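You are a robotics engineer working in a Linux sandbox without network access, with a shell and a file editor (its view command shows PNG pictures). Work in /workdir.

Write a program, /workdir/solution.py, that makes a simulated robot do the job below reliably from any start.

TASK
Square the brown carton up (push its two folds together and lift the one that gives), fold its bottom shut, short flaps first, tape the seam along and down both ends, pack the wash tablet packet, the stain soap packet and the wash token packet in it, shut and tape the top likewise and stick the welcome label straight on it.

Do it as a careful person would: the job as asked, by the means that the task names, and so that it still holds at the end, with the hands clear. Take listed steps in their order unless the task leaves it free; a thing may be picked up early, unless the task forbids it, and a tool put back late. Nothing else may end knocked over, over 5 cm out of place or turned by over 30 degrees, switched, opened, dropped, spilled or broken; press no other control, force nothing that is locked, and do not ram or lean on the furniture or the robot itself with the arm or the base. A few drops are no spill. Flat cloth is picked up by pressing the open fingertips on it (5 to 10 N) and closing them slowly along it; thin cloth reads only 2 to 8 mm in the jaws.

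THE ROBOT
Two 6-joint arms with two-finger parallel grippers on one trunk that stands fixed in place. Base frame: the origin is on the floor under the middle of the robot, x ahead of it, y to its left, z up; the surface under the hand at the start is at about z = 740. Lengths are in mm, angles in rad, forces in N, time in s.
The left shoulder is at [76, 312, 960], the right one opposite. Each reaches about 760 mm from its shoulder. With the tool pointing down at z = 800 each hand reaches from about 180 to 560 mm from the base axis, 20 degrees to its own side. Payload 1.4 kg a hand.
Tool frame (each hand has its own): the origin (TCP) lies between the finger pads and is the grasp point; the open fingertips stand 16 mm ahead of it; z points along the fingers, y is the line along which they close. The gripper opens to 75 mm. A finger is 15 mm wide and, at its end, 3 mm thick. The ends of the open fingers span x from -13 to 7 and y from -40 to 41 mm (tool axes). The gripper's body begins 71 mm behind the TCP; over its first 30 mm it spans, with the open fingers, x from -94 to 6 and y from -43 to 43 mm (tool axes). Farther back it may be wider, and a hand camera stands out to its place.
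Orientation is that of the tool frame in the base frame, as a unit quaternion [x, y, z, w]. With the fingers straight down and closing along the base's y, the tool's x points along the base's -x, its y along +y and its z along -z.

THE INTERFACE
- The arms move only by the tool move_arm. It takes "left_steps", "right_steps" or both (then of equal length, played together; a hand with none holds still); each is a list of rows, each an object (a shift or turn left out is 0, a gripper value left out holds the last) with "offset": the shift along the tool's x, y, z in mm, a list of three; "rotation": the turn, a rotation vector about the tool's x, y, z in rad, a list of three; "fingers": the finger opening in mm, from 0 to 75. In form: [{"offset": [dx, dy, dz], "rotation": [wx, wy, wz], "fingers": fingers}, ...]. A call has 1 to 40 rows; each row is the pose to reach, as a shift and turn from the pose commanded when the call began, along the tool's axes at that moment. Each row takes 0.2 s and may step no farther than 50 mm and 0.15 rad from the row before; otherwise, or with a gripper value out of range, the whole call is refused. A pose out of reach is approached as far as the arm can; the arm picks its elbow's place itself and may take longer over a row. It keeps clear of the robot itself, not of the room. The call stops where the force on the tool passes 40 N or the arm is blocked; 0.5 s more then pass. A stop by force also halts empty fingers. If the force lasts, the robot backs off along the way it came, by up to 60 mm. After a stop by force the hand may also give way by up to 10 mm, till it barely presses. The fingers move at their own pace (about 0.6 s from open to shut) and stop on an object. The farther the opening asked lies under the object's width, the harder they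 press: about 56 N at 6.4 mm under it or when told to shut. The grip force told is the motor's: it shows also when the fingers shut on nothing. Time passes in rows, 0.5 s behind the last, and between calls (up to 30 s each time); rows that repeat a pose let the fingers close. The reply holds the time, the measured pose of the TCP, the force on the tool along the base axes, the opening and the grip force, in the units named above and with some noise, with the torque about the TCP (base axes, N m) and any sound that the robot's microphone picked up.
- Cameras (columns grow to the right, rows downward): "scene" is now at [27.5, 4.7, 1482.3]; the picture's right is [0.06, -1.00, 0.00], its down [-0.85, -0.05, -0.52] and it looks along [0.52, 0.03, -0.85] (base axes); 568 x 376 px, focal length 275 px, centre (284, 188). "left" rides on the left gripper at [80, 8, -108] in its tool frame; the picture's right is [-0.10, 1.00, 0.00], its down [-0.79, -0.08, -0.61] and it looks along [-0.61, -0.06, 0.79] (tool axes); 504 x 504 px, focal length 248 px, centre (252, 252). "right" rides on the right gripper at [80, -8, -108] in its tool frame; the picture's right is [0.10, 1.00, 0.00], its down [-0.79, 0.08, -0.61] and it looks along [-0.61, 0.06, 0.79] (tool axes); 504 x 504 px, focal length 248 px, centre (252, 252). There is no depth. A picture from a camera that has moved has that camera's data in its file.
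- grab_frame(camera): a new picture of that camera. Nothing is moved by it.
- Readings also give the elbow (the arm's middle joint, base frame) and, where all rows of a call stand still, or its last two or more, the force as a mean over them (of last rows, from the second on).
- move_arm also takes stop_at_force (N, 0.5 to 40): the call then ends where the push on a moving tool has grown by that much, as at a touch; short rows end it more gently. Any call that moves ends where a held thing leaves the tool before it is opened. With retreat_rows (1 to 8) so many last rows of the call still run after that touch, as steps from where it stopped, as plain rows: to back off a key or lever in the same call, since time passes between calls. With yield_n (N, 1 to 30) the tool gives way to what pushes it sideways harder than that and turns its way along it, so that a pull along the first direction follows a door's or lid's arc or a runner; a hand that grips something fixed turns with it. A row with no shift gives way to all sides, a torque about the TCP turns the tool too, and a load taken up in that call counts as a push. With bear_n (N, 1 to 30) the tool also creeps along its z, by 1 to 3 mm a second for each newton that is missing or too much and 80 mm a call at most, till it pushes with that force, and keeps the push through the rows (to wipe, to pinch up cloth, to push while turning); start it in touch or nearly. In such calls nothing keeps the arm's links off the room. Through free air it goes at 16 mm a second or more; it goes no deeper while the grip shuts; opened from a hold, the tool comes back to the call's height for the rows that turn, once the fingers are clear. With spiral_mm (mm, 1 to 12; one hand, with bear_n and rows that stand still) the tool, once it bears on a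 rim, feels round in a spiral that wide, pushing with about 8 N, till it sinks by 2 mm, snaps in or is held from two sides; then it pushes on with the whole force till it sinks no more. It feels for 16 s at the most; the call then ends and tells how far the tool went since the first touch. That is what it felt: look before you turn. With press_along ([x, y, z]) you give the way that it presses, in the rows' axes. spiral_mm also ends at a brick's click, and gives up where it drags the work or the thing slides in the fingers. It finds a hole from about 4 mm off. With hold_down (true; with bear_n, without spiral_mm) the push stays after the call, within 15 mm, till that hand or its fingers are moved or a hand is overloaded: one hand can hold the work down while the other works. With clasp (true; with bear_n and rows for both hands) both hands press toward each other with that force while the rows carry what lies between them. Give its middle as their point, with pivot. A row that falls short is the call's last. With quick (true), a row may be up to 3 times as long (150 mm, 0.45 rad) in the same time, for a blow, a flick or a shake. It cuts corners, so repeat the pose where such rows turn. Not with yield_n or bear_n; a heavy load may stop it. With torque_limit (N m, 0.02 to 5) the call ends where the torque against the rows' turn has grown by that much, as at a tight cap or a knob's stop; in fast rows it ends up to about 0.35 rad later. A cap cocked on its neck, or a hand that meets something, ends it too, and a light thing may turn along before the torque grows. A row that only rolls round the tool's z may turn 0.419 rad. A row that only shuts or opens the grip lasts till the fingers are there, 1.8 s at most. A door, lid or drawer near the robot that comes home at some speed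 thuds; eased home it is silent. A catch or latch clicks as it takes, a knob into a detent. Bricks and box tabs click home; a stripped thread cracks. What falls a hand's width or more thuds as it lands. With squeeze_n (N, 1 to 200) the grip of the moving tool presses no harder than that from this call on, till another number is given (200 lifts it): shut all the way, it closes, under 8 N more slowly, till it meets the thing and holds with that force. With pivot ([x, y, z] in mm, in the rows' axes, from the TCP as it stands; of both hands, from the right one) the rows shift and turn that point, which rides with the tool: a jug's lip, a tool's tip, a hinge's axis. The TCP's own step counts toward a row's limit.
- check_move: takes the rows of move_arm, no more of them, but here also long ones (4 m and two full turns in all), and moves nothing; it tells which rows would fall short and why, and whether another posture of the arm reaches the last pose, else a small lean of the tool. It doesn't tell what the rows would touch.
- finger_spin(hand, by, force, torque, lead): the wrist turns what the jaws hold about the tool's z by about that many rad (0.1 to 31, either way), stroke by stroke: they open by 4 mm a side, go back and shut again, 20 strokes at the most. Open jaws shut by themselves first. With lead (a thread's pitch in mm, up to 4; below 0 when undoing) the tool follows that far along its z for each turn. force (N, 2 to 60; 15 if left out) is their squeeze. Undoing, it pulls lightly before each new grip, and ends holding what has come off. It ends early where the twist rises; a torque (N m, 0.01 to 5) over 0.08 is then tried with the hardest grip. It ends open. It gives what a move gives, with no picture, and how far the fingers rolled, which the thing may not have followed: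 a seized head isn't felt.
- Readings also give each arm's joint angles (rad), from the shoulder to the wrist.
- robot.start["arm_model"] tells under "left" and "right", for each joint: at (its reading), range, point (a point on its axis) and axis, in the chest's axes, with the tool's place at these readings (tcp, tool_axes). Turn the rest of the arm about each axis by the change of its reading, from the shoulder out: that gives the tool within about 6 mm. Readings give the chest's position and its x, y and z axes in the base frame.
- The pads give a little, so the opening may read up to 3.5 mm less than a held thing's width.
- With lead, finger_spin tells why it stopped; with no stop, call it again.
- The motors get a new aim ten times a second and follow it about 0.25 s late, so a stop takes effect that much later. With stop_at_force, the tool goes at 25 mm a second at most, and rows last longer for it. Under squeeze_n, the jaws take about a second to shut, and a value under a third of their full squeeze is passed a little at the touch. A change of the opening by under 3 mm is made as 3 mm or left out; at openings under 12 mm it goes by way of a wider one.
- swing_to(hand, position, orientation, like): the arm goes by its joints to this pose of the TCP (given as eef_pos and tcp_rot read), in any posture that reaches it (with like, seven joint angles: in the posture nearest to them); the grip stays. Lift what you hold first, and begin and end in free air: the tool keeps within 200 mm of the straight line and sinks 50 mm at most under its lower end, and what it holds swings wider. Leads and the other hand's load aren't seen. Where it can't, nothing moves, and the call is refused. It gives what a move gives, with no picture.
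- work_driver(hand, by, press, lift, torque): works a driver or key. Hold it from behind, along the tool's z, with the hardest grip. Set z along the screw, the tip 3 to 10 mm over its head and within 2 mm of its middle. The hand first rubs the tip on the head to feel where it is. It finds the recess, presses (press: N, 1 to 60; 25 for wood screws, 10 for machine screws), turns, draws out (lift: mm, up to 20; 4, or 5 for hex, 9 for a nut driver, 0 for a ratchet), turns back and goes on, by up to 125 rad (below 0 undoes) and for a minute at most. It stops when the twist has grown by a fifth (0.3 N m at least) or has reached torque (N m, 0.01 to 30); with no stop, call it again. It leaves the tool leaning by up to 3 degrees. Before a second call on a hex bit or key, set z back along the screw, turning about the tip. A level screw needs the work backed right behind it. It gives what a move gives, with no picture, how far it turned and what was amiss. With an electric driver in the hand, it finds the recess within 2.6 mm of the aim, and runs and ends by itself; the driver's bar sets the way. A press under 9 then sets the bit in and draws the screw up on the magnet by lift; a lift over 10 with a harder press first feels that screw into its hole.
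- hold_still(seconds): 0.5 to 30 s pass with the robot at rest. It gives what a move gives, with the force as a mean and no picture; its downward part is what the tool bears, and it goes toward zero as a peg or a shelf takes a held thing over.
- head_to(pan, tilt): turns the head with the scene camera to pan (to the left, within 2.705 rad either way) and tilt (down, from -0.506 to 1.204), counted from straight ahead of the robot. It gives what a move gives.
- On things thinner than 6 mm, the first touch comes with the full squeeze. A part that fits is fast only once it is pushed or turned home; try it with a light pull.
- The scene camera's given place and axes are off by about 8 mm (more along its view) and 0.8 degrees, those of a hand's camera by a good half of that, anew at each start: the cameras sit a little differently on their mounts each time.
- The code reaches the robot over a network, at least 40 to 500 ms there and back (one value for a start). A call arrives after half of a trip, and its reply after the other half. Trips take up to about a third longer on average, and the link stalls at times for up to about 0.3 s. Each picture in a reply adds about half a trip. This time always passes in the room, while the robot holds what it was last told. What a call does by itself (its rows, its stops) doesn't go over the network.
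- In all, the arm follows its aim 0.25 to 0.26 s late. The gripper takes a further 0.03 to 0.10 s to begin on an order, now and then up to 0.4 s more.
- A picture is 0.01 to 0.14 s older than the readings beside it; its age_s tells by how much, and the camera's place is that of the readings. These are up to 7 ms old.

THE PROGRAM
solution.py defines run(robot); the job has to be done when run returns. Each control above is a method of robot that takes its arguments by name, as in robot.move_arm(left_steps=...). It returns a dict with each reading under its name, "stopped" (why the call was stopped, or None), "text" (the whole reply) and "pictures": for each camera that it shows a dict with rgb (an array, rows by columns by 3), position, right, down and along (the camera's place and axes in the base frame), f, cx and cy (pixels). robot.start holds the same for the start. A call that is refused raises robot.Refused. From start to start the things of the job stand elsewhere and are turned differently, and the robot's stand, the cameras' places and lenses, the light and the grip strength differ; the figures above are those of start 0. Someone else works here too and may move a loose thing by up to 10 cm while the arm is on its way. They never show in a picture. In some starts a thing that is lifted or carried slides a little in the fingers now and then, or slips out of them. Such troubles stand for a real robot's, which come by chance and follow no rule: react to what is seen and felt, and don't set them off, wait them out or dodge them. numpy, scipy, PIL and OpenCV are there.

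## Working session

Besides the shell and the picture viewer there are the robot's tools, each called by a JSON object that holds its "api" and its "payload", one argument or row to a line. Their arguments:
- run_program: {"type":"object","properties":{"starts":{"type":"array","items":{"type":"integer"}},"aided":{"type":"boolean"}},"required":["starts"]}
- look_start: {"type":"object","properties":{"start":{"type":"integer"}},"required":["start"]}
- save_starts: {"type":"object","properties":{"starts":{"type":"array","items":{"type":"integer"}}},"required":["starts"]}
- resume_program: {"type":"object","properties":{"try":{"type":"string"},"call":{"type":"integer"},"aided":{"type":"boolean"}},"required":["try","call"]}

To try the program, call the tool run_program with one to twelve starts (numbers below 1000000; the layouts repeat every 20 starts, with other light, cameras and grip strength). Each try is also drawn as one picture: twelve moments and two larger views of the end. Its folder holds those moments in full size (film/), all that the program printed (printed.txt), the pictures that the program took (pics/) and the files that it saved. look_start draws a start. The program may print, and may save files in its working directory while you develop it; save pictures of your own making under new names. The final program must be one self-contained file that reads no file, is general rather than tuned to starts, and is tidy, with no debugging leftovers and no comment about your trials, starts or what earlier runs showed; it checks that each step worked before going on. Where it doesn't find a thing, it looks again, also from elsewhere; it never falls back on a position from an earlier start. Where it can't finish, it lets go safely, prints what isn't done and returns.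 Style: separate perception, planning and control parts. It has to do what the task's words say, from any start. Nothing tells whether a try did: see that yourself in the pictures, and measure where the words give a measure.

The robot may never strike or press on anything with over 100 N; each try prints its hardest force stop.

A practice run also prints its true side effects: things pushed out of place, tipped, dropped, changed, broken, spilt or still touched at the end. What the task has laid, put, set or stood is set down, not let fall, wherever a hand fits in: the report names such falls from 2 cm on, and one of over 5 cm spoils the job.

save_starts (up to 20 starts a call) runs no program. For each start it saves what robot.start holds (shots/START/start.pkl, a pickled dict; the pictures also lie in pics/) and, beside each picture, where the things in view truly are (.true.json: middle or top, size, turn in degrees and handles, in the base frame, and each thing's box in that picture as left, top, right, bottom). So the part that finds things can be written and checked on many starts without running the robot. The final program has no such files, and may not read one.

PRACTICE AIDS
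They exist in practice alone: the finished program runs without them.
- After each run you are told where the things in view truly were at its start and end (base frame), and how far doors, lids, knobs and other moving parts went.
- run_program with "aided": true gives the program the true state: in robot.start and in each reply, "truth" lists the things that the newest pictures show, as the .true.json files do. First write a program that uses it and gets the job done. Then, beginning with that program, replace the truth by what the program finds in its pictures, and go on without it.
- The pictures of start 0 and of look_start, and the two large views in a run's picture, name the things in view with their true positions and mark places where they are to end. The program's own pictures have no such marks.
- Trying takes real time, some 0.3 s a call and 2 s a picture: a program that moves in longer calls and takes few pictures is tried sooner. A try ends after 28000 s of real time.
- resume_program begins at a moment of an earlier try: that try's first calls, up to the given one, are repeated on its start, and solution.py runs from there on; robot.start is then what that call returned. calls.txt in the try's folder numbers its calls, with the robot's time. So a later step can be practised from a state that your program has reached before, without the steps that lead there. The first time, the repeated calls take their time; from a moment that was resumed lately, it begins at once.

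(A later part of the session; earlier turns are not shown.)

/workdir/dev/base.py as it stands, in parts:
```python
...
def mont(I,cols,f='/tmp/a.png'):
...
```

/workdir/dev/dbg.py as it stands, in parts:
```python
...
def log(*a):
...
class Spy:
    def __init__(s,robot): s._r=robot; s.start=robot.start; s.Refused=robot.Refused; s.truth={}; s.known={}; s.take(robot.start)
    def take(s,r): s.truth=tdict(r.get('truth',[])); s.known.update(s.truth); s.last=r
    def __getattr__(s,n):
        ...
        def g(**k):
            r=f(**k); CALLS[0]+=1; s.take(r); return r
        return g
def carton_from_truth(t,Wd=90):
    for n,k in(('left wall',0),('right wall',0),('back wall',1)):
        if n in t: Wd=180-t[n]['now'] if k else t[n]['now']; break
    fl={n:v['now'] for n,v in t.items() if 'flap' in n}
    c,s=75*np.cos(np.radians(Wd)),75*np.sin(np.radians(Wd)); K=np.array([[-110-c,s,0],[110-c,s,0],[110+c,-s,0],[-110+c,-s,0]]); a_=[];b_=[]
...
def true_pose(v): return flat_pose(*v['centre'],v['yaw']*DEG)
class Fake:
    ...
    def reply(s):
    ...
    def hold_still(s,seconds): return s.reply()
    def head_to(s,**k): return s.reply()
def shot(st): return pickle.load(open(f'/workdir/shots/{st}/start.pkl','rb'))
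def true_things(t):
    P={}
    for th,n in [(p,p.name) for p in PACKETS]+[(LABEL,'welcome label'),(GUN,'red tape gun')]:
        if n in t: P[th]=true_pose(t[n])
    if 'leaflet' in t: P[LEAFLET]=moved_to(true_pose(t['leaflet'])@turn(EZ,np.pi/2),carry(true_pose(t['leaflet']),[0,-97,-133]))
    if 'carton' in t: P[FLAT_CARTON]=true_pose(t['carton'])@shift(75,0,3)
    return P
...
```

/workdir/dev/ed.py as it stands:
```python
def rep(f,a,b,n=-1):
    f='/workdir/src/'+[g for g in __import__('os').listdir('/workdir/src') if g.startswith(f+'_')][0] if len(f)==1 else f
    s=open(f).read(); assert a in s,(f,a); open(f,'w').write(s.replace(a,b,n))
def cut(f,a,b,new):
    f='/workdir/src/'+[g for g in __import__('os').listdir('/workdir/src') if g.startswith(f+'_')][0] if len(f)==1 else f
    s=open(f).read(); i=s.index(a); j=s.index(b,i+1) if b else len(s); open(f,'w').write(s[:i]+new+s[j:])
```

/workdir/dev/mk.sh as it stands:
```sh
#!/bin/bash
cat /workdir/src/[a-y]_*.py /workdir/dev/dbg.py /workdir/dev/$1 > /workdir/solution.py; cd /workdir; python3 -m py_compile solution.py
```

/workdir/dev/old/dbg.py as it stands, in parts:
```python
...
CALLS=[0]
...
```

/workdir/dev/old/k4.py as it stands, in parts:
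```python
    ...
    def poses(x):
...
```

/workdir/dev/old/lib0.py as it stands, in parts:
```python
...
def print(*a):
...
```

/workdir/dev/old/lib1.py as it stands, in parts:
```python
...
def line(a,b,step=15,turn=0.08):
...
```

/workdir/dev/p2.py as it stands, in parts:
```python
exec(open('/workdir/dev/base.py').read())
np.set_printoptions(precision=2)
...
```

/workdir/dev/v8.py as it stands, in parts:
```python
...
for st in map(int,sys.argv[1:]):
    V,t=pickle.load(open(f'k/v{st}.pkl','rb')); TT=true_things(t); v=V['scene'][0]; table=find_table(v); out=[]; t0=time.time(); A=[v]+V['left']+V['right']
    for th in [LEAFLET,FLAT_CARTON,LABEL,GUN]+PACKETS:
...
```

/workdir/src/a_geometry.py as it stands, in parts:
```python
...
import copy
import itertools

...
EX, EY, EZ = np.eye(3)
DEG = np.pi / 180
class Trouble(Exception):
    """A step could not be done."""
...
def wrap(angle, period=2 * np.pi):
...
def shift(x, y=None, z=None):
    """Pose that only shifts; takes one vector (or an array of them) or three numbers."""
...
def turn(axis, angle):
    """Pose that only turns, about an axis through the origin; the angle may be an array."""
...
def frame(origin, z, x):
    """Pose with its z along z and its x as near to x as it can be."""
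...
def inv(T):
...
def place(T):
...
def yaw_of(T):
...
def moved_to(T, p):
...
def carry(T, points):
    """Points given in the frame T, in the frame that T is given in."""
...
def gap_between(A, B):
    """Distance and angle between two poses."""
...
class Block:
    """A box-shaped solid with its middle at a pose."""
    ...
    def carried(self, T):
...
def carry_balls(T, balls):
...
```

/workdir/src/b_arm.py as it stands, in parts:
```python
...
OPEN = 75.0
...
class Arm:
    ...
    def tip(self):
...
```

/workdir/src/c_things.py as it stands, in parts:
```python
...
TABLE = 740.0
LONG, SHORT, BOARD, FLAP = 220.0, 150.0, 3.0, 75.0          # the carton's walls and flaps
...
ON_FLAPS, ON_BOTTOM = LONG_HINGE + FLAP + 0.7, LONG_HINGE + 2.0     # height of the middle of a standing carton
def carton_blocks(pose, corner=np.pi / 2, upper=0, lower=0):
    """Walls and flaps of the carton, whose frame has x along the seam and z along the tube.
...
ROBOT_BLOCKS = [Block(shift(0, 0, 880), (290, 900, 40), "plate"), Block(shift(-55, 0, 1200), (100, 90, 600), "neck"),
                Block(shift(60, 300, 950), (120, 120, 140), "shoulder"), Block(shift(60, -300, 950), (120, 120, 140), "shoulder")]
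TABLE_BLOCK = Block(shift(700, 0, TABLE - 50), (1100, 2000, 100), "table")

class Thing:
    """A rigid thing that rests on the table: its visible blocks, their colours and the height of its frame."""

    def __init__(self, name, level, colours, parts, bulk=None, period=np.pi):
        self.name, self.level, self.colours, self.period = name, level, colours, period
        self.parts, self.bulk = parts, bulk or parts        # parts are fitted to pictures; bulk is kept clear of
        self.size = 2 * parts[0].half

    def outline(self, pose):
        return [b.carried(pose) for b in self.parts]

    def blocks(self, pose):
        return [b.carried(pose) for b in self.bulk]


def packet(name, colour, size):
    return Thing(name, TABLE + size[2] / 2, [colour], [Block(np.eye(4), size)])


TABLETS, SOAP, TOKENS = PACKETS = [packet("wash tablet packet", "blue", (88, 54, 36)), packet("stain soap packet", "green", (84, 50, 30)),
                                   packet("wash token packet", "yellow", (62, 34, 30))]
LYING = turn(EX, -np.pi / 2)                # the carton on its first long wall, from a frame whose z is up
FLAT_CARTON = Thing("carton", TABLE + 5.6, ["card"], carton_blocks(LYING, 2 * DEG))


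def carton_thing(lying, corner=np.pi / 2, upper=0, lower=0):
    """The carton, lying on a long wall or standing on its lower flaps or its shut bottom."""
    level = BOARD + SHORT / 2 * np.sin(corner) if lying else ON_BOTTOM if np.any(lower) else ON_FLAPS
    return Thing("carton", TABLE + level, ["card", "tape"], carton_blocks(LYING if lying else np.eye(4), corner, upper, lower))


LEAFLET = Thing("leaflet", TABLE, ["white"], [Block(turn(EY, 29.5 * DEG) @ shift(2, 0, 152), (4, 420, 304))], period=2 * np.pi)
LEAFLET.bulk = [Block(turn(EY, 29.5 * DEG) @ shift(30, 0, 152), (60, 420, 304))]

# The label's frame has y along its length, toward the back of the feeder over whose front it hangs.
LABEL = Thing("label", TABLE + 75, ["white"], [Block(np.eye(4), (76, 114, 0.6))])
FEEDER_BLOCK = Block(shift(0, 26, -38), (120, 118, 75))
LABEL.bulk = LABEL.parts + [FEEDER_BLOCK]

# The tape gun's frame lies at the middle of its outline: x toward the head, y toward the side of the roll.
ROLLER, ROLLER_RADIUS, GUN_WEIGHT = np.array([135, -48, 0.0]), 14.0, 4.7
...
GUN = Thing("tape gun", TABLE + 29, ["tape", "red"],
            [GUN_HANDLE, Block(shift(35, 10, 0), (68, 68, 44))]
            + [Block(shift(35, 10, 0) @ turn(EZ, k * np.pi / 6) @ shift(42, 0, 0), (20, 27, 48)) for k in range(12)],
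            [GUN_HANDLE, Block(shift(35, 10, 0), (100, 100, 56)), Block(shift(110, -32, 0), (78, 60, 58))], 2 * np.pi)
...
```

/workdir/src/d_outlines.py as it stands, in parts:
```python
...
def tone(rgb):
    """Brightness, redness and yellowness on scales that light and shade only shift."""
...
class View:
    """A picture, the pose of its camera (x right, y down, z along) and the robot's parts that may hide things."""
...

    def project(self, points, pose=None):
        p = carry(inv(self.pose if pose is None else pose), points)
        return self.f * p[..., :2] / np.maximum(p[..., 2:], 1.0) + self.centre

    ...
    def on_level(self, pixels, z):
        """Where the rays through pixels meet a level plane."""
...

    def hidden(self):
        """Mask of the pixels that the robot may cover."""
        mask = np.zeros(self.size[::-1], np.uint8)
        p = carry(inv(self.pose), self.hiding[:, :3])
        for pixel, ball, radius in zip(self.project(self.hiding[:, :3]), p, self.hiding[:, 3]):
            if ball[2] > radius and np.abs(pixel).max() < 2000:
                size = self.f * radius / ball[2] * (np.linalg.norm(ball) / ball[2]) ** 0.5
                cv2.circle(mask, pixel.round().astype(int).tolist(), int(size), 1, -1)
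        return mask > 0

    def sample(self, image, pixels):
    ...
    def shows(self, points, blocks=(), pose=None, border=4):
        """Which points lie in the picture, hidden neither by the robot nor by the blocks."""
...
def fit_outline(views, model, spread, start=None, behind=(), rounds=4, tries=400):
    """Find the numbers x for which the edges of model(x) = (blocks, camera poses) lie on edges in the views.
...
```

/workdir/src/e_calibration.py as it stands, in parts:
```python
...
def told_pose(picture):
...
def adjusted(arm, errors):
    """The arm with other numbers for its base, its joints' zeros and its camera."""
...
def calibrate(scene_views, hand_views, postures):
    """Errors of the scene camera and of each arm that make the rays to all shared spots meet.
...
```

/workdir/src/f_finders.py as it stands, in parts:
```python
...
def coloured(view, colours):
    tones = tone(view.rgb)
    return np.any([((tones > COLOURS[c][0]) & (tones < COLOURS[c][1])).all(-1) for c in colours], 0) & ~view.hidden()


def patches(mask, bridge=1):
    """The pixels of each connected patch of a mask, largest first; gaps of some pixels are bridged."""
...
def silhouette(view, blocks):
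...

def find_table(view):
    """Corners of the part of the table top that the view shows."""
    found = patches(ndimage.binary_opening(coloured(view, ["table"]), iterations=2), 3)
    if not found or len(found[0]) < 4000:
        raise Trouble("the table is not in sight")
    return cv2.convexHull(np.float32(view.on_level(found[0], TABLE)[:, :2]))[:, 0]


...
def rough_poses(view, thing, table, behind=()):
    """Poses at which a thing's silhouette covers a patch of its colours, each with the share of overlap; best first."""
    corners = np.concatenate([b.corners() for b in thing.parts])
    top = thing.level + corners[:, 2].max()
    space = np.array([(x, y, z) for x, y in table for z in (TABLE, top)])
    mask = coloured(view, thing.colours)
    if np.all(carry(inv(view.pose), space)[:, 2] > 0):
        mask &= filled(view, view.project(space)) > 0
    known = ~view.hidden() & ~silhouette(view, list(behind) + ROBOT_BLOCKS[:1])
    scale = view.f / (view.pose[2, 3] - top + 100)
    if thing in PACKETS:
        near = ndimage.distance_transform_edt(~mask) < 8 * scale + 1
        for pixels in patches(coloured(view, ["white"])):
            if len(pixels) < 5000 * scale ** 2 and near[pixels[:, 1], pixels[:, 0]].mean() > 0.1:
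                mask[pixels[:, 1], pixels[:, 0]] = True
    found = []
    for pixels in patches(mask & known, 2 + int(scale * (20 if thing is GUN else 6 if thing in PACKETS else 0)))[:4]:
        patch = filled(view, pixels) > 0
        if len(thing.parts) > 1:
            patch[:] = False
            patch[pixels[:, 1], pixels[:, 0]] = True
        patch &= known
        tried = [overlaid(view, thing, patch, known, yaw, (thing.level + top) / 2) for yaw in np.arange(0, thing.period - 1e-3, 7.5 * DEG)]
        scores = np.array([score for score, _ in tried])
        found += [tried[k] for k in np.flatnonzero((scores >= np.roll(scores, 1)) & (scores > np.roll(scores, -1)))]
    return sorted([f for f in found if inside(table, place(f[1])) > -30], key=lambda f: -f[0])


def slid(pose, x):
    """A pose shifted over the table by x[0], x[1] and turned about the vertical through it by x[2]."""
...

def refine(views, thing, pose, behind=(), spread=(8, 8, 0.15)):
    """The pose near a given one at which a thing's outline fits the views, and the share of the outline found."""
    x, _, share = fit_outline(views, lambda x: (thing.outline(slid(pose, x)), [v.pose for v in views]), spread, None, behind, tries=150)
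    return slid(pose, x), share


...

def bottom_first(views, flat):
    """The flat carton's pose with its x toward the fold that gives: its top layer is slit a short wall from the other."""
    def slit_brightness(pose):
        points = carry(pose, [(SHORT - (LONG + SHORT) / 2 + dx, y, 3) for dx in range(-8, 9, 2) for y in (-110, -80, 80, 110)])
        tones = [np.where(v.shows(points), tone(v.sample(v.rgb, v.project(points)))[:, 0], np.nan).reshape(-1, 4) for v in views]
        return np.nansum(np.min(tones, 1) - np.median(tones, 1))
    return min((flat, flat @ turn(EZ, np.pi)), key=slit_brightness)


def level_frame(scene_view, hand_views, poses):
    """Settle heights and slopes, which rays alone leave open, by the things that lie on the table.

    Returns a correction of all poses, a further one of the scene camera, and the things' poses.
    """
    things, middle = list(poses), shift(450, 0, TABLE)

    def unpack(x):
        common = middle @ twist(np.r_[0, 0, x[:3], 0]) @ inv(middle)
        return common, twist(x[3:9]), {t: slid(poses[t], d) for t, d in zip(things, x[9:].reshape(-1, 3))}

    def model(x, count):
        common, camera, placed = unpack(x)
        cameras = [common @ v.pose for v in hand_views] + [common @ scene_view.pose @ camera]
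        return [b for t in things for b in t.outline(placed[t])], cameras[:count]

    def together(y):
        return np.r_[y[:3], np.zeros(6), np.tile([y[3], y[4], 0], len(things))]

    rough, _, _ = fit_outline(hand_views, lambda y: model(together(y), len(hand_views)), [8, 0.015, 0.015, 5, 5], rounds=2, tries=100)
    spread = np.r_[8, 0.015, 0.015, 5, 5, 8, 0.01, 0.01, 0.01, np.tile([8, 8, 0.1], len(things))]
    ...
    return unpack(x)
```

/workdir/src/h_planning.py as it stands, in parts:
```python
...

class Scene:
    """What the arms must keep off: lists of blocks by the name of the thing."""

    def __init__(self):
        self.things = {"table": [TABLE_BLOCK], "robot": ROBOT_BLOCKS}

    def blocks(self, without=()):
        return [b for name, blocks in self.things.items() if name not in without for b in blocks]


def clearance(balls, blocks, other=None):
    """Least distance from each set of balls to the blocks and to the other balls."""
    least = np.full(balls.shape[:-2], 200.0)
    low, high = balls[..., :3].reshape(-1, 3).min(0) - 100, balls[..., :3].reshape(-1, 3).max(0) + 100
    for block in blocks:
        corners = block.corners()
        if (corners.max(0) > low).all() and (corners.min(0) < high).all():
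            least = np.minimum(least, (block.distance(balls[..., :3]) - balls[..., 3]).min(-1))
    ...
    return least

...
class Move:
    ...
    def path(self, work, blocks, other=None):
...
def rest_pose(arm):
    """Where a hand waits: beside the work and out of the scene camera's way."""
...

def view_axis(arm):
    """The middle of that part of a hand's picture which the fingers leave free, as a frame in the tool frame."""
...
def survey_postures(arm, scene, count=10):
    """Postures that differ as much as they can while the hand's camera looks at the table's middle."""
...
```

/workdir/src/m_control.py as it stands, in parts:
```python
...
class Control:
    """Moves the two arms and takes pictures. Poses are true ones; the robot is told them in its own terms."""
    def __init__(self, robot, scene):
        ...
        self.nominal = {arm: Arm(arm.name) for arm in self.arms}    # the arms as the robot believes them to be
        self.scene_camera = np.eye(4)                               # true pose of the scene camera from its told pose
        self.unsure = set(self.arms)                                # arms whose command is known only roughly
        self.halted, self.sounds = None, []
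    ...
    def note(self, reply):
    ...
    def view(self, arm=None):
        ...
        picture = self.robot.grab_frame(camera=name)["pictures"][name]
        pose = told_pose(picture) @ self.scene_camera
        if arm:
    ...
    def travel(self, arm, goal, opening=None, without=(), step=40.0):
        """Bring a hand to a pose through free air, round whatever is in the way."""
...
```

```bash
cd /workdir/dev; python3 - <<'E'
from ed import *
cut('c','class Thing:','def packet(','''class Thing:
    """A thing that rests on the table: its visible blocks, their colours and the height of its frame."""
    doubt = ()          # how uncertain the numbers of its shape are, if it has any

    def __init__(self, name, level, colours, parts, bulk=None, period=np.pi):
        self.name, self.level, self.colours, self.period = name, level, colours, period
        self.parts, self.bulk = parts, bulk or parts        # parts are fitted to pictures; bulk is kept clear of
        self.size = 2 * parts[0].half

    def outline(self, pose, change=()):
        return [b.carried(pose) for b in self.parts]

    def blocks(self, pose):
        return [b.carried(pose) for b in self.bulk]

    def balls(self):
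        return np.concatenate([b.balls(35) for b in self.bulk])

    def reshape(self, change):
        """Take over a change of shape that a fit has found."""


class Carton(Thing):
    """The carton. Its frame lies on the table under its middle, with x along the long walls."""
    name, level, colours, period = "carton", TABLE, ["card", "tape"], np.pi

    def __init__(self, stance="lying", corner=2, upper=0):
        self.stance = stance                                        # "lying", "on flaps" or "on bottom"
        self.shape = np.r_[corner, np.resize(upper, 4)] * DEG       # angle between the walls, folds of the upper flaps
        self.doubt = np.full(5, 1e-3)

    def expect(self, corner=None, long=None, short=None):
        """Note what angles a step should have left, each as (degrees, give or take)."""
        for where, told in (([0], corner), ([1, 3], long), ([2, 4], short)):
            if told:
                self.shape[where], self.doubt[where] = told[0] * DEG, told[1] * DEG

    def middle(self, corner=None):
        """Its own frame (x along the seam, z along the tube) from the frame on the table."""
        if self.stance == "lying":
            return shift(0, 0, BOARD + SHORT / 2 * np.sin(self.shape[0] if corner is None else corner)) @ turn(EX, -np.pi / 2)
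        return shift(0, 0, ON_FLAPS if self.stance == "on flaps" else ON_BOTTOM)

    def outline(self, pose, change=()):
        shape = self.shape + (change if len(change) else 0)
        return carton_blocks(pose @ self.middle(shape[0]), shape[0], shape[1:], np.pi / 2 * (self.stance == "on bottom"))

    def reshape(self, change):
        self.shape, self.doubt = self.shape + change, np.minimum(self.doubt, 3 * DEG)

    def flat(self):
        return self.shape[0] < 12 * DEG

    blocks = outline
    parts = bulk = property(lambda self: self.outline(np.eye(4)))


''')
cut('c','LYING = ','LEAFLET = Thing(','')
cut('f','def refine(','def bottom_first(','''def refine(views, thing, pose, behind=()):
    """Fit a thing's outline to the views, from a pose nearby. Returns a mark up to 2, the pose and the change of shape."""
    cameras = [view.pose for view in views]
    x, _, share = fit_outline(views, lambda x: (thing.outline(slid(pose, x), x[3:]), cameras), np.r_[8, 8, 0.12, thing.doubt],
                              None, behind, tries=150)
    right, seen = 0, 1
    for view in views:
        drawn = silhouette(view, thing.outline(slid(pose, x), x[3:])) & open_to_view(view, behind)
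        right, seen = right + np.sum(drawn & ~coloured(view, ["table"])), seen + drawn.sum()
    return share + right / seen, slid(pose, x), x[3:]


def find(views, thing, table, behind=(), last=None):
    """Pose, change of shape and mark of a thing, which is sought by its colours and where it was last; None if not seen."""
    guesses = []
    if last is not None:
        spots = carry(last, thing.balls()[:, :3])
        views = sorted(views, key=lambda view: -view.shows(spots, behind).mean().round(1))
        guesses.append(last)
    rough = rough_poses(views[0], thing, table, behind)
    for overlap, pose in rough[:3]:
        if last is not None:
            pose = pose @ turn(EZ, wrap(yaw_of(pose) - yaw_of(last), thing.period) - yaw_of(pose) + yaw_of(last))
        elif isinstance(thing, Carton):
            pose = bottom_first(views[0], pose)
        if overlap > max(0.3, rough[0][0] - 0.12) and not any(np.less(gap_between(pose, g), (12, 0.15)).all() for g in guesses):
            guesses.append(pose)
    mark, pose, change = max([refine(views, thing, pose, behind) for pose in guesses], key=lambda fit: fit[0], default=(0, 0, 0))
    return (pose, change, mark) if mark > 1.35 else None


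''')
cut('f','def bottom_first(','def level_frame(','''def bottom_first(view, flat):
    """The flat carton's pose with x toward the fold that gives: its top layer is slit a short wall's width from the other."""
    def slit_darkness(pose):
        points = carry(pose, [((SHORT - LONG) / 2 + dx, y, 9) for dx in range(-14, 15, 2) for y in (-110, -90, -70, 70, 90, 110)])
        tones = tone(view.sample(view.rgb, view.project(points)))[:, 0].reshape(-1, 6)
        return (np.median(tones, 0) - tones.min(0)) @ view.shows(points, ROBOT_BLOCKS).reshape(-1, 6).all(0)
    return max((flat, flat @ turn(EZ, np.pi)), key=slit_darkness)


''')
rep('f','known = ~view.hidden() & ~silhouette(view, list(behind) + ROBOT_BLOCKS[:1])','known = open_to_view(view, behind)')
rep('f','def find_table(','''def open_to_view(view, blocks):
    return ~view.hidden() & ~silhouette(view, list(blocks) + ROBOT_BLOCKS[:1])


def find_table(''')
rep('f','''    tones = tone(view.rgb)
    return np.any([((tones > COLOURS[c][0]) & (tones < COLOURS[c][1])).all(-1) for c in colours], 0) & ~view.hidden()''','''    return np.any([cv2.inRange(view.tones, *COLOURS[c]) for c in colours], 0) & ~view.hidden''')
rep('f','~view.hidden() &','~view.hidden &')
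rep('e','view.hidden()','view.hidden')
rep('d','''    def hidden(self):''','''    @functools.cached_property
    def tones(self):
        return tone(self.rgb)

    @functools.cached_property
    def hidden(self):''')
rep('a','import itertools','import functools\nimport itertools')
cut('h','class Scene:','def clearance(','''class Scene:
    """Where the table and the things are, as last seen."""

    def __init__(self):
        self.table, self.poses = None, {}
        self.unseen = [Block(shift(600, 0, 780), (800, 1400, 80)), Block(shift(800, 100, 870), (460, 700, 280))]

    def blocks(self, without=()):
        """All that the arms must keep off, but for some things or the table."""
        things = [b for thing, pose in self.poses.items() if thing not in without for b in thing.blocks(pose)]
        return things + self.unseen + ROBOT_BLOCKS + ([] if "table" in without else [TABLE_BLOCK])

    def outlines(self, without=()):
        return [b for thing, pose in self.poses.items() if thing not in without for b in thing.outline(pose)]


''')
rep('h','''def view_axis(arm):''','''def watch_pose(arm):
    """Where a hand's camera sees the work from the side."""
    return arm.pose(np.array([-0.7, 0.0, 1.85, 1.15, 0.62, 0.3]) - arm.zero)


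def view_axis(arm):''')
rep('m','''        self.scene_camera = np.eye(4)                               # true pose of the scene camera from its told pose
''','''        self.scene_camera = None                                    # its true pose, once that is known
''')
rep('m','pose = told_pose(picture) @ self.scene_camera','pose = told_pose(picture) if self.scene_camera is None else self.scene_camera')
E
cat > ../src/p_eyes.py <<'E'
class Eyes:
    """Takes the pictures that perception needs and keeps the scene up to date."""

    def __init__(self, control, carton):
        self.control, self.scene, self.carton = control, control.scene, carton

    def survey(self):
        """Look at the table from many postures, calibrate the arms and cameras by that, and find all things."""
        control, scene = self.control, self.scene
        self.stand_back(rest_pose, OPEN)
        control.note(control.robot.head_to(pan=0, tilt=1.05))
        overview = control.view()
        hand_views, postures = {arm: [] for arm in control.arms}, {arm: [] for arm in control.arms}
        for arm in control.arms:
            for q in survey_postures(arm, scene):
                control.travel(arm, arm.pose(q))
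                hand_views[arm].append(control.view(arm))
                postures[arm].append(arm.q)
            control.travel(arm, rest_pose(arm))
        camera, errors, agreement = calibrate([overview], hand_views, postures)
        if agreement < 0.25:
            raise Trouble("the cameras' pictures do not agree with each other")
        overview.put(overview.pose @ camera)
        for arm in control.arms:
            vars(arm).update(vars(adjusted(arm, errors[arm])))
            for view, q in zip(hand_views[arm], postures[arm]):
                view.put(arm.pose(q) @ arm.camera)
        views = hand_views[control.left] + hand_views[control.right]
        scene.table = find_table(overview)
        marks = {thing: find([overview], thing, scene.table) for thing in [self.carton] + PACKETS}
        common, camera, _ = level_frame(overview, views, {thing: found[0] for thing, found in marks.items() if found})
        for arm in control.arms:
            arm.base = common @ arm.base
        for view in views:
            view.put(common @ view.pose)
        overview.put(common @ overview.pose @ camera)
        control.scene_camera, scene.table, scene.unseen = overview.pose, find_table(overview), []
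        for thing in [LEAFLET, LABEL, GUN, self.carton] + PACKETS:
            if not any(self.update(thing, [first] + [v for v in [overview] + views if v is not first]) for first in [overview] + views):
                raise Trouble("the %s is not to be found" % thing.name)

    def stand_back(self, where, opening=None):
        for arm in sorted(self.control.arms, key=lambda arm: -arm.tip()[2]):
            if np.linalg.norm(place(where(arm)) - place(arm.pose())) > 40:
                self.control.travel(arm, where(arm), None if len(arm.load) else opening)

    def update(self, thing, views):
        """Fit one thing to the views. False if they do not show it."""
        scene = self.scene
        found = find(views, thing, scene.table, scene.outlines([thing]), scene.poses.get(thing))
        if found:
            scene.poses[thing] = found[0]
            thing.reshape(found[1])
        return bool(found)

    def glance(self, thing, arms):
        """Look for a thing with the scene camera and with some hands, as they stand."""
        return self.update(thing, [self.control.view()] + [self.control.view(arm) for arm in arms])

    def locate(self, thing):
        """Get the arms out of the way and find a thing; look from other places if that fails."""
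        arms = [arm for arm in self.control.arms if not len(arm.load)]
        for where in (watch_pose, rest_pose) if thing is self.carton else (rest_pose, watch_pose):
            self.stand_back(where)
            if self.glance(thing, arms if where is watch_pose else []):
                return self.scene.poses[thing]
        for arm in arms:
            for q in survey_postures(arm, self.scene, 3):
                self.control.travel(arm, arm.pose(q))
                if self.glance(thing, [arm]):
                    return self.scene.poses[thing]
            self.control.travel(arm, rest_pose(arm))
        raise Trouble("the %s is not to be found" % thing.name)


E
python3 - <<'E'
from ed import *
rep('d','''    def project(self, points, pose=None):''','''    def put(self, pose):
        """Correct the camera's pose."""
        self.hiding, self.pose = carry_balls(pose @ inv(self.pose), self.hiding), pose

    def project(self, points, pose=None):''')
E
cat > ../src/r_job.py <<'E'
class Job:
    def __init__(self, robot):
        self.scene, self.carton = Scene(), Carton()
        self.control = Control(robot, self.scene)
        self.eyes = Eyes(self.control, self.carton)
        self.left, self.right = self.arms = self.control.arms

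    def survey(self):
        self.eyes.survey()


E
python3 - <<'E'
from ed import *
cut('/workdir/dev/dbg.py','def true_things(',None,'''NAMES={'label':'welcome label','tape gun':'red tape gun'}
def true_things(t):
    P={}
    for th in PACKETS+[LABEL,GUN]:
        n=NAMES.get(th.name,th.name)
        if n in t: P[th]=true_pose(t[n])
    if 'leaflet' in t: P[LEAFLET]=moved_to(true_pose(t['leaflet'])@turn(EZ,np.pi/2),carry(true_pose(t['leaflet']),[0,-97,-133]))
    return P
def perr(a,b,per=2*np.pi): return np.r_[(place(a)-place(b))[:2],wrap(yaw_of(a)-yaw_of(b),per)/DEG]
def xyy(T): return np.r_[place(T)[:2],yaw_of(T)/DEG].round().astype(int)
def flaps(fl): return ' '.join('%s=%.0f'%(''.join(w[0] for w in n.split()[:2]).upper(),a) for n,a in sorted(fl.items()) if abs(a)>1.5)
_update=Eyes.update; _find=find
def find(*a,**k):
    r=_find(*a,**k); STATE['mark']=r[2] if r else 0; return r
def _upd(s,thing,views):
    ok=_update(s,thing,views); t=s.control.robot.fresh(); P=s.scene.poses.get(thing); out=['SEE #%d'%CALLS[0],thing.name,'%.2f'%STATE['mark'],xyy(P) if ok else 'LOST']
    if thing is s.carton:
        out.append((thing.shape/DEG).round().astype(int)); T,W,fl=carton_from_truth(t,thing.shape[0]/DEG)
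        if T is not None: out+=['err',perr(P,T,np.pi) if ok else xyy(T),'z%.0f'%T[2,3],'W%.0f'%W,flaps(fl)]
    elif thing in true_things(t) and ok: out+=['err',perr(P,true_things(t)[thing],thing.period)]
    log(*out); return ok
Eyes.update=_upd
GLOBALS=dict(TABLETS=TABLETS,SOAP=SOAP,TOKENS=TOKENS,LEAFLET=LEAFLET,LABEL=LABEL,GUN=GUN); CLASSES={k:v for k,v in globals().items() if isinstance(v,type)}
class Pk(pickle.Pickler):
    def persistent_id(s,o):
        if isinstance(o,Spy): return 'robot'
        if isinstance(o,type) and CLASSES.get(o.__name__) is o: return 'c:'+o.__name__
        for k,v in GLOBALS.items():
            if o is v: return k
def load_job(f,robot):
    class Up(pickle.Unpickler):
        def persistent_load(s,k): return robot if k=='robot' else CLASSES[k[2:]] if k[:2]=='c:' else GLOBALS[k]
    return Up(open(f,'rb')).load()
def save_job(job,name):
    if DRY[0]: return
    job.control.reply={k:v for k,v in job.control.reply.items() if k not in('pictures','arm_model')}
    Pk(open('ck_%s_%d.pkl'%(name,CALLS[0]),'wb')).dump((job,CALLS[0],job.control.robot.known)); log('CK',name,CALLS[0])
def begin(robot):
    """a new job, or the one saved at the moment that is resumed"""
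    robot=Spy(robot); r=robot.start
    if r['time']<1: return Job(robot),None
    st=os.getcwd().split('_')[-1]
    for f in sorted(glob.glob('/workdir/runs/*_%s/ck_*.pkl'%st),key=os.path.getmtime)[::-1]:
        try: job,n,known=load_job(f,robot)
        except Exception as e: continue
        p=job.control.reply
        if 'left_eef_pos' not in r or (abs(p['time']-r['time'])<40 and all(np.linalg.norm(np.subtract(p[k],r[k]))<2 for k in('left_eef_pos','right_eef_pos'))):
            CALLS[0]=n; robot.known={**known,**robot.known}; log('RESUMED',f); job.control.note(r if 'left_eef_pos' in r else p); return job,os.path.basename(f)[3:].rsplit('_',1)[0]
    raise Exception('no checkpoint')
def run_steps(robot,steps,stop=None):
    job,done=begin(robot); steps=steps.split()
    for name in steps[steps.index(done)+1 if done else 0:]:
        log('STEP',name); t0=time.process_time(); f,*a=name.split(':')[0].split(',')
        try: (getattr(job,f) if hasattr(job,f) else functools.partial(globals()[f],job))(*map(eval,a))
        except Exception as e:
            import traceback; log('FAIL',name,''.join(traceback.format_exception(e)[-4:])); break
        job.control.note(job.control.robot.hold_still(seconds=.5)); save_job(job,name); log('   cpu %.0f'%(time.process_time()-t0))
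        if name==stop: break
    return job
''')
rep('/workdir/dev/dbg.py',"s.truth={}; s.known={}; s.take(robot.start)","s.truth={}; s.known={}; s.recent={}; s.take(robot.start)\n    def fresh(s): return s.recent")
rep('/workdir/dev/dbg.py',"r=f(**k); CALLS[0]+=1; s.take(r); return r","r=f(**k); CALLS[0]+=1; s.take(r)\n            if n=='grab_frame':\n                if getattr(s,'moved',1) and k['camera']=='scene': s.recent={}; s.moved=0\n                s.recent.update(s.truth)\n            else: s.moved=1\n            return r")
E
cat > x1.py <<'E'
def run(robot): run_steps(robot,'survey')
E
./mk.sh x1.py
```

```text
(no output)
```

{"api": "run_program", "payload": {
  "starts": [10,12],
  "aided": true
}}

```text
start 10: the program ran to its end; ended at 8 s after 4 calls; force stops 2, the hardest at 42 N; side effects: none; picture: runs/056_start10/film.png
truly, at the start (base frame, mm): wash tablet packet middle [522.0, 213.0, 758.0], turned -114.0 degrees; brown carton inside top [450.0, -30.0, 818.0], turned -90.0 degrees; stain soap packet middle [630.0, 168.0, 755.0], turned 88.0 degrees; wash token packet middle [678.0, 66.0, 755.0], turned 59.0 degrees; welcome label middle [590.0, -385.0, 815.0], turned -90.0 degrees; brown carton back bottom flap middle [406.0, -180.0, 751.0], turned to 0.0 degrees (shut 90.0, open 0.0); brown carton front bottom flap middle [406.0, -30.0, 742.0], turned to 0.0 degrees (shut 90.0, open 0.0); brown carton left bottom flap middle [410.0, 5.0, 748.0], turned to 0.0 degrees (shut 90.0, open 0.0); brown carton back wall middle [495.0, -180.0, 751.0], turned to 178.0 degrees (shut 90.0, open 0.0); brown carton left wall middle [495.0, 5.0, 748.0], turned to 2.0 degrees (shut 90.0, open 0.0); brown carton back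 top flap middle [584.0, -180.0, 751.0], turned to 0.0 degrees (shut 90.0, open 0.0); brown carton front top flap middle [584.0, -30.0, 742.0], turned to 0.0 degrees (shut 90.0, open 0.0); brown carton left top flap middle [580.0, 5.0, 748.0], turned to 0.0 degrees (shut 90.0, open 0.0)
truly, at the end (base frame, mm): wash tablet packet middle [522.0, 213.0, 758.0], turned -114.0 degrees; brown carton inside top [450.0, -30.0, 818.0], turned -90.0 degrees; stain soap packet middle [630.0, 168.0, 755.0], turned 88.0 degrees; wash token packet middle [678.0, 66.0, 755.0], turned 59.0 degrees; welcome label middle [590.0, -385.0, 815.0], turned -90.0 degrees; brown carton back bottom flap middle [406.0, -180.0, 751.0], turned to 0.0 degrees (shut 90.0, open 0.0); brown carton front bottom flap middle [406.0, -30.0, 742.0], turned to 0.0 degrees (shut 90.0, open 0.0); brown carton left bottom flap middle [410.0, 5.0, 748.0], turned to 0.0 degrees (shut 90.0, open 0.0); brown carton back wall middle [495.0, -180.0, 751.0], turned to 178.0 degrees (shut 90.0, open 0.0); brown carton left wall middle [495.0, 5.0, 748.0], turned to 2.0 degrees (shut 90.0, open 0.0); brown carton back top flap middle [584.0, -180.0, 751.0], turned to 0.0 degrees (shut 90.0, open 0.0); brown carton front top flap middle [584.0, -30.0, 742.0], turned to 0.0 degrees (shut 90.0, open 0.0); brown carton left top flap middle [580.0, 5.0, 748.0], turned to 0.0 degrees (shut 90.0, open 0.0)
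truly, parts that move: brown carton back bottom flap turns from 90 (shut) to 0 (open) degrees: 0 at the start, 0 to 0 on the way, 0 at the end; brown carton front bottom flap turns from 90 (shut) to 0 (open) degrees: 0 at the start, 0 to 0 on the way, 0 at the end; brown carton left bottom flap turns from 90 (shut) to 0 (open) degrees: 0 at the start, 0 to 0 on the way, 0 at the end; brown carton back wall turns from 90 (shut) to 0 (open) degrees: 178 at the start, 178 to 178 on the way, 178 at the end; brown carton left wall turns from 90 (shut) to 0 (open) degrees: 2 at the start, 2 to 2 on the way, 2 at the end; brown carton back top flap turns from 90 (shut) to 0 (open) degrees: 0 at the start, 0 to 0 on the way, 0 at the end; brown carton front top flap turns from 90 (shut) to 0 (open) degrees: 0 at the start, 0 to 0 on the way, 0 at the end; brown carton left top flap turns from 90 (shut) to 0 (open) degrees: 0 at the start, 0 to 0 on the way, 0 at the end

start 12: the program ran to its end; ended at 92 s after 49 calls; force stops 0; side effects: none; picture: runs/056_start12/film.png
truly, at the start (base frame, mm): brown carton middle [425.0, 180.0, 742.0], turned -101.0 degrees; wash tablet packet middle [461.0, 400.0, 758.0], turned -92.0 degrees; brown carton inside top [381.0, 189.0, 818.0], turned -101.0 degrees; stain soap packet middle [345.0, 424.0, 755.0], turned 143.0 degrees; wash token packet middle [207.0, 299.0, 755.0], turned 116.0 degrees; welcome label middle [547.0, -224.0, 815.0], turned -82.0 degrees; brown carton back bottom flap middle [308.0, 50.0, 751.0], turned to 0.0 degrees (shut 90.0, open 0.0); brown carton left bottom flap middle [348.0, 231.0, 748.0], turned to 0.0 degrees (shut 90.0, open 0.0); brown carton back wall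 middle [395.0, 33.0, 751.0], turned to 178.0 degrees (shut 90.0, open 0.0); brown carton front bottom flap middle [338.0, 197.0, 742.0], turned to 0.0 degrees (shut 90.0, open 0.0); brown carton left wall middle [432.0, 214.0, 748.0], turned to 2.0 degrees (shut 90.0, open 0.0); brown carton back top flap middle [482.0, 15.0, 751.0], turned to 0.0 degrees (shut 90.0, open 0.0); brown carton left top flap middle [515.0, 197.0, 748.0], turned to 0.0 degrees (shut 90.0, open 0.0); brown carton front top flap middle [512.0, 162.0, 742.0], turned to 0.0 degrees (shut 90.0, open 0.0); leaflet middle [676.0, 176.0, 873.0], turned -105.0 degrees
truly, at the end (base frame, mm): wash tablet packet middle [461.0, 400.0, 758.0], turned -92.0 degrees; brown carton inside top [381.0, 189.0, 818.0], turned -101.0 degrees; stain soap packet middle [345.0, 424.0, 755.0], turned 143.0 degrees; wash token packet middle [207.0, 299.0, 755.0], turned 116.0 degrees; welcome label middle [547.0, -224.0, 815.0], turned -82.0 degrees; red tape gun middle [428.0, -401.0, 769.0], turned 7.0 degrees; brown carton left bottom flap middle [348.0, 231.0, 748.0], turned to 0.0 degrees (shut 90.0, open 0.0)
truly, parts that move: brown carton back bottom flap turns from 90 (shut) to 0 (open) degrees: 0 at the start, 0 to 0 on the way, 0 at the end; brown carton left bottom flap turns from 90 (shut) to 0 (open) degrees: 0 at the start, 0 to 0 on the way, 0 at the end; brown carton back wall turns from 90 (shut) to 0 (open) degrees: 178 at the start, 178 to 178 on the way, 178 at the end; brown carton front bottom flap turns from 90 (shut) to 0 (open) degrees: 0 at the start, 0 to 0 on the way, 0 at the end; brown carton left wall turns from 90 (shut) to 0 (open) degrees: 2 at the start, 2 to 2 on the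 way, 2 at the end; brown carton back top flap turns from 90 (shut) to 0 (open) degrees: 0 at the start, 0 to 0 on the way, 0 at the end; brown carton left top flap turns from 90 (shut) to 0 (open) degrees: 0 at the start, 0 to 0 on the way, 0 at the end; brown carton front top flap turns from 90 (shut) to 0 (open) degrees: 0 at the start, 0 to 0 on the way, 0 at the end
```

```bash
cd /workdir/runs; cut -c1-200 056_start10/log.txt | tail -22; tail -14 056_start12/log.txt | cut -c1-200; cat 056_start10/calls.txt | cut -c1-200
```

```text
STEP survey
   #2 t5 l [ 353  430 1050] lag [  75 -138   -1] F [-1 -4 -2] w 71.1 m0.42 stopped in row 14 (left hand): the force on the tool passed its limit at 42 N (the readings are from after the stop); the com
   HALT stopped in row 14 (left hand): the force on the tool passed its limit at 42 N (the readings are from after the stop); the commanded pose is now the measured one 
   #3 t6 l [ 352  429 1050] lag [  74 -139   -2] F [ 0 -5 -4] w 72.0 m0.43 stopped in row 4 (left hand): the force on the tool passed its limit at 40 N (the readings are from after the stop); the comm
   HALT stopped in row 4 (left hand): the force on the tool passed its limit at 40 N (the readings are from after the stop); the commanded pose is now the measured one 
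   #4 t8 l [ 351  431 1050] lag [  73 -137   -2] F [-1 -3 -1] w 75.0 m0.43 stopped in row 5 (left hand): the arm was blocked (forearm on something outside); the commanded pose is now the measured one
   HALT stopped in row 5 (left hand): the arm was blocked (forearm on something outside); the commanded pose is now the measured one 
FAIL survey   File "solution.py", line 1263, in survey
    self.stand_back(rest_pose, OPEN)
    ~~~~~~~~~~~~~~~^^^^^^^^^^^^^^^^^
  File "solution.py", line 1298, in stand_back
    self.control.travel(arm, where(arm), None if len(arm.load) else opening)
    ~~~~~~~~~~~~~~~~~~~^^^^^^^^^^^^^^^^^^^^^^^^^^^^^^^^^^^^^^^^^^^^^^^^^^^^^
  File "solution.py", line 1214, in travel
    raise Trouble("the %s arm was stopped on its way: %s" % (arm.name, self.halted))
<run_path>.Trouble: the left arm was stopped on its way: stopped in row 5 (left hand): the arm was blocked (forearm on something outside); the commanded pose is now the measured one

   #40 t68 r [377  46 962] lag [-3 -1 -1] F [-3 -4 -2] w 75.0 m0.26 
   #42 t72 r [ 387 -235  922] lag [-1 -1 -1] F [ 2 -1  1] w 75.0 m0.36 
   #44 t74 r [313 -48 922] lag [1 0 0] F [3 2 0] w 75.0 m0.40 
   #46 t77 r [343 108 973] lag [0 1 1] F [-1 -6 -2] w 75.0 m0.28 
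   #48 t82 r [ 280 -567 1052] lag [2 1 0] F [ 2 -1  1] w 75.0 m0.54 
SEE #48 leaflet 1.82 [579 203 -14] err [-3.5  2.1  1.2]
SEE #48 label 1.68 [ 544 -219   99] err [-3.1  5.   0.6]
SEE #48 tape gun 1.64 [ 429 -400    6] err [ 0.7  0.8 -0.9]
SEE #48 carton 1.84 [ 407  108 -101] [2 0 0 0 0] err [-2.4  2.1  0.5] z746 W2 
SEE #48 wash tablet packet 1.87 [454 402  88] err [-6.7  1.8  0. ]
SEE #48 stain soap packet 1.89 [339 421 143] err [-6.2 -2.8 -0.3]
SEE #48 wash token packet 1.94 [203 299 117] err [-3.9 -0.3  0.8]
CK survey 49
   cpu 11
1 1.3 s swing_to
2 4.8 s move_arm
3 6.5 s move_arm
4 8.3 s move_arm
```

View /workdir/runs/056_start10/film.png

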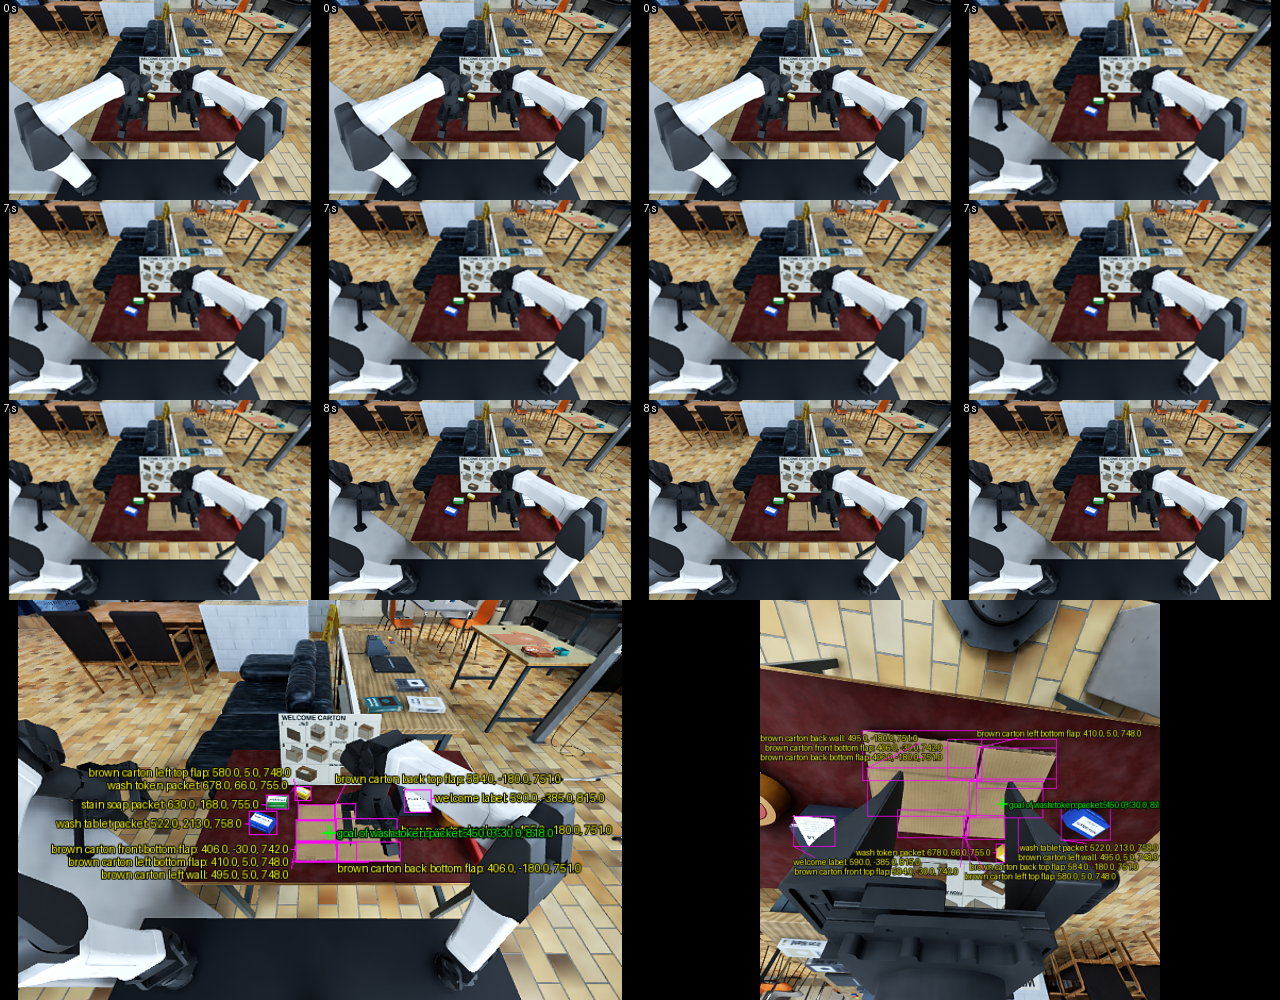

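```bash
cd /workdir/dev; cat > v9.py <<'E'
exec(open('/workdir/dev/base.py').read())
import lay
I=[]
for st in range(20):
    s=shot(st); p=s['pictures']['scene']; v=View(p,told_pose(p),np.array([[0,0,0,1.]]))
    m=ndimage.binary_opening(coloured(v,['table']),iterations=2); P=v.on_level(np.concatenate([q for q in patches(m,3) if len(q)>400]),TABLE); P=P[(P[:,0]<1100)&(np.abs(P[:,1])<900)]
    print(st,'x %d..%d y %d..%d'%(P[:,0].min(),P[:,0].max(),P[:,1].min(),P[:,1].max()),'L',np.round(s['left_eef_pos']),s['left_elbow'],'pan',[v for k,v in s.items() if 'head' in k])
for st in (0,8):
    V,t=pickle.load(open(f'k/v{st}.pkl','rb')); Q=np.array([[200,600,z] for z in(300,600,900)],float)
    for v in sorted(V['right']+V['left'],key=lambda v:-v.shows(Q).sum())[:2]+V['scene'][:1]:
        im=v.raw[...,::-1].copy()
        for x in(100,200,300):
            for y in(500,600,700):
                a,b=v.project(np.array([[x,y,0.],[x,y,1000]])).astype(int); cv2.line(im,a.tolist(),b.tolist(),(255*(x==100),255*(x==200),255*(x==300)),1); cv2.putText(im,str(y//100),a.tolist(),0,.4,(0,0,0))
        I.append(im)
mont(I,3)
E
python3 v9.py
```

```text
0 x 228..922 y -702..489 L [ 252.  477. 1022.] [95.0, 326.0, 1223.0] pan [[0.063, 1.023]]
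1 x 156..844 y -689..480 L [376. 269. 955.] [169.9, 291.1, 1207.9] pan [[0.045, 1.065]]
2 x 149..853 y -580..621 L [351. 337. 955.] [145.9, 310.0, 1216.2] pan [[0.246, 1.025]]
3 x 197..902 y -620..585 L [242. 600. 956.] [133.9, 396.2, 1204.0] pan [[0.19, 1.114]]
4 x 191..783 y -485..513 L [348. 190. 955.] [152.2, 268.9, 1211.9] pan [[-0.017, 1.08]]
5 x 172..851 y -639..556 L [ 317.  236. 1014.] [117.0, 288.1, 1221.0] pan [[0.093, 1.052]]
6 x 137..837 y -650..541 L [300. 255. 955.] [95.9, 293.9, 1223.0] pan [[-0.131, 1.101]]
7 x 198..894 y -691..496 L [331. 209. 954.] [140.0, 277.0, 1215.9] pan [[0.016, 1.038]]
8 x 304..1013 y -591..600 L [360. 305. 954.] [151.0, 300.9, 1214.1] pan [[0.251, 0.965]]
9 x 194..908 y -489..552 L [222. 506. 995.] [86.0, 326.0, 1223.1] pan [[0.08, 1.051]]
10 x 307..736 y -546..456 L [ 254.   99. 1019.] [107.1, 260.9, 1221.0] pan [[-0.002, 0.881]]
11 x 197..816 y -641..503 L [ 298.  151. 1011.] [119.9, 268.0, 1220.1] pan [[-0.222, 1.08]]
12 x 160..891 y -620..623 L [301. 383. 955.] [102.0, 312.0, 1223.0] pan [[0.269, 1.075]]
13 x 236..691 y -542..503 L [ 249.  110. 1023.] [100.0, 267.2, 1221.8] pan [[0.072, 1.009]]
14 x 192..881 y -733..442 L [ 258.  466. 1016.] [93.0, 323.0, 1222.9] pan [[-0.082, 1.091]]
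15 x 247..881 y -553..447 L [ 299.  149. 1016.] [123.0, 266.9, 1219.1] pan [[-0.047, 0.97]]
16 x 240..720 y -507..510 L [287. 170. 994.] [102.9, 279.0, 1222.0] pan [[0.049, 1.033]]
17 x 291..983 y -526..649 L [307. 356. 995.] [102.8, 307.9, 1223.0] pan [[0.094, 0.99]]
18 x 239..947 y -643..547 L [339. 332. 955.] [134.0, 307.1, 1218.1] pan [[0.084, 1.016]]
19 x 128..832 y -624..587 L [ 284.  276. 1008.] [77.0, 297.9, 1223.9] pan [[0.269, 1.108]]
```

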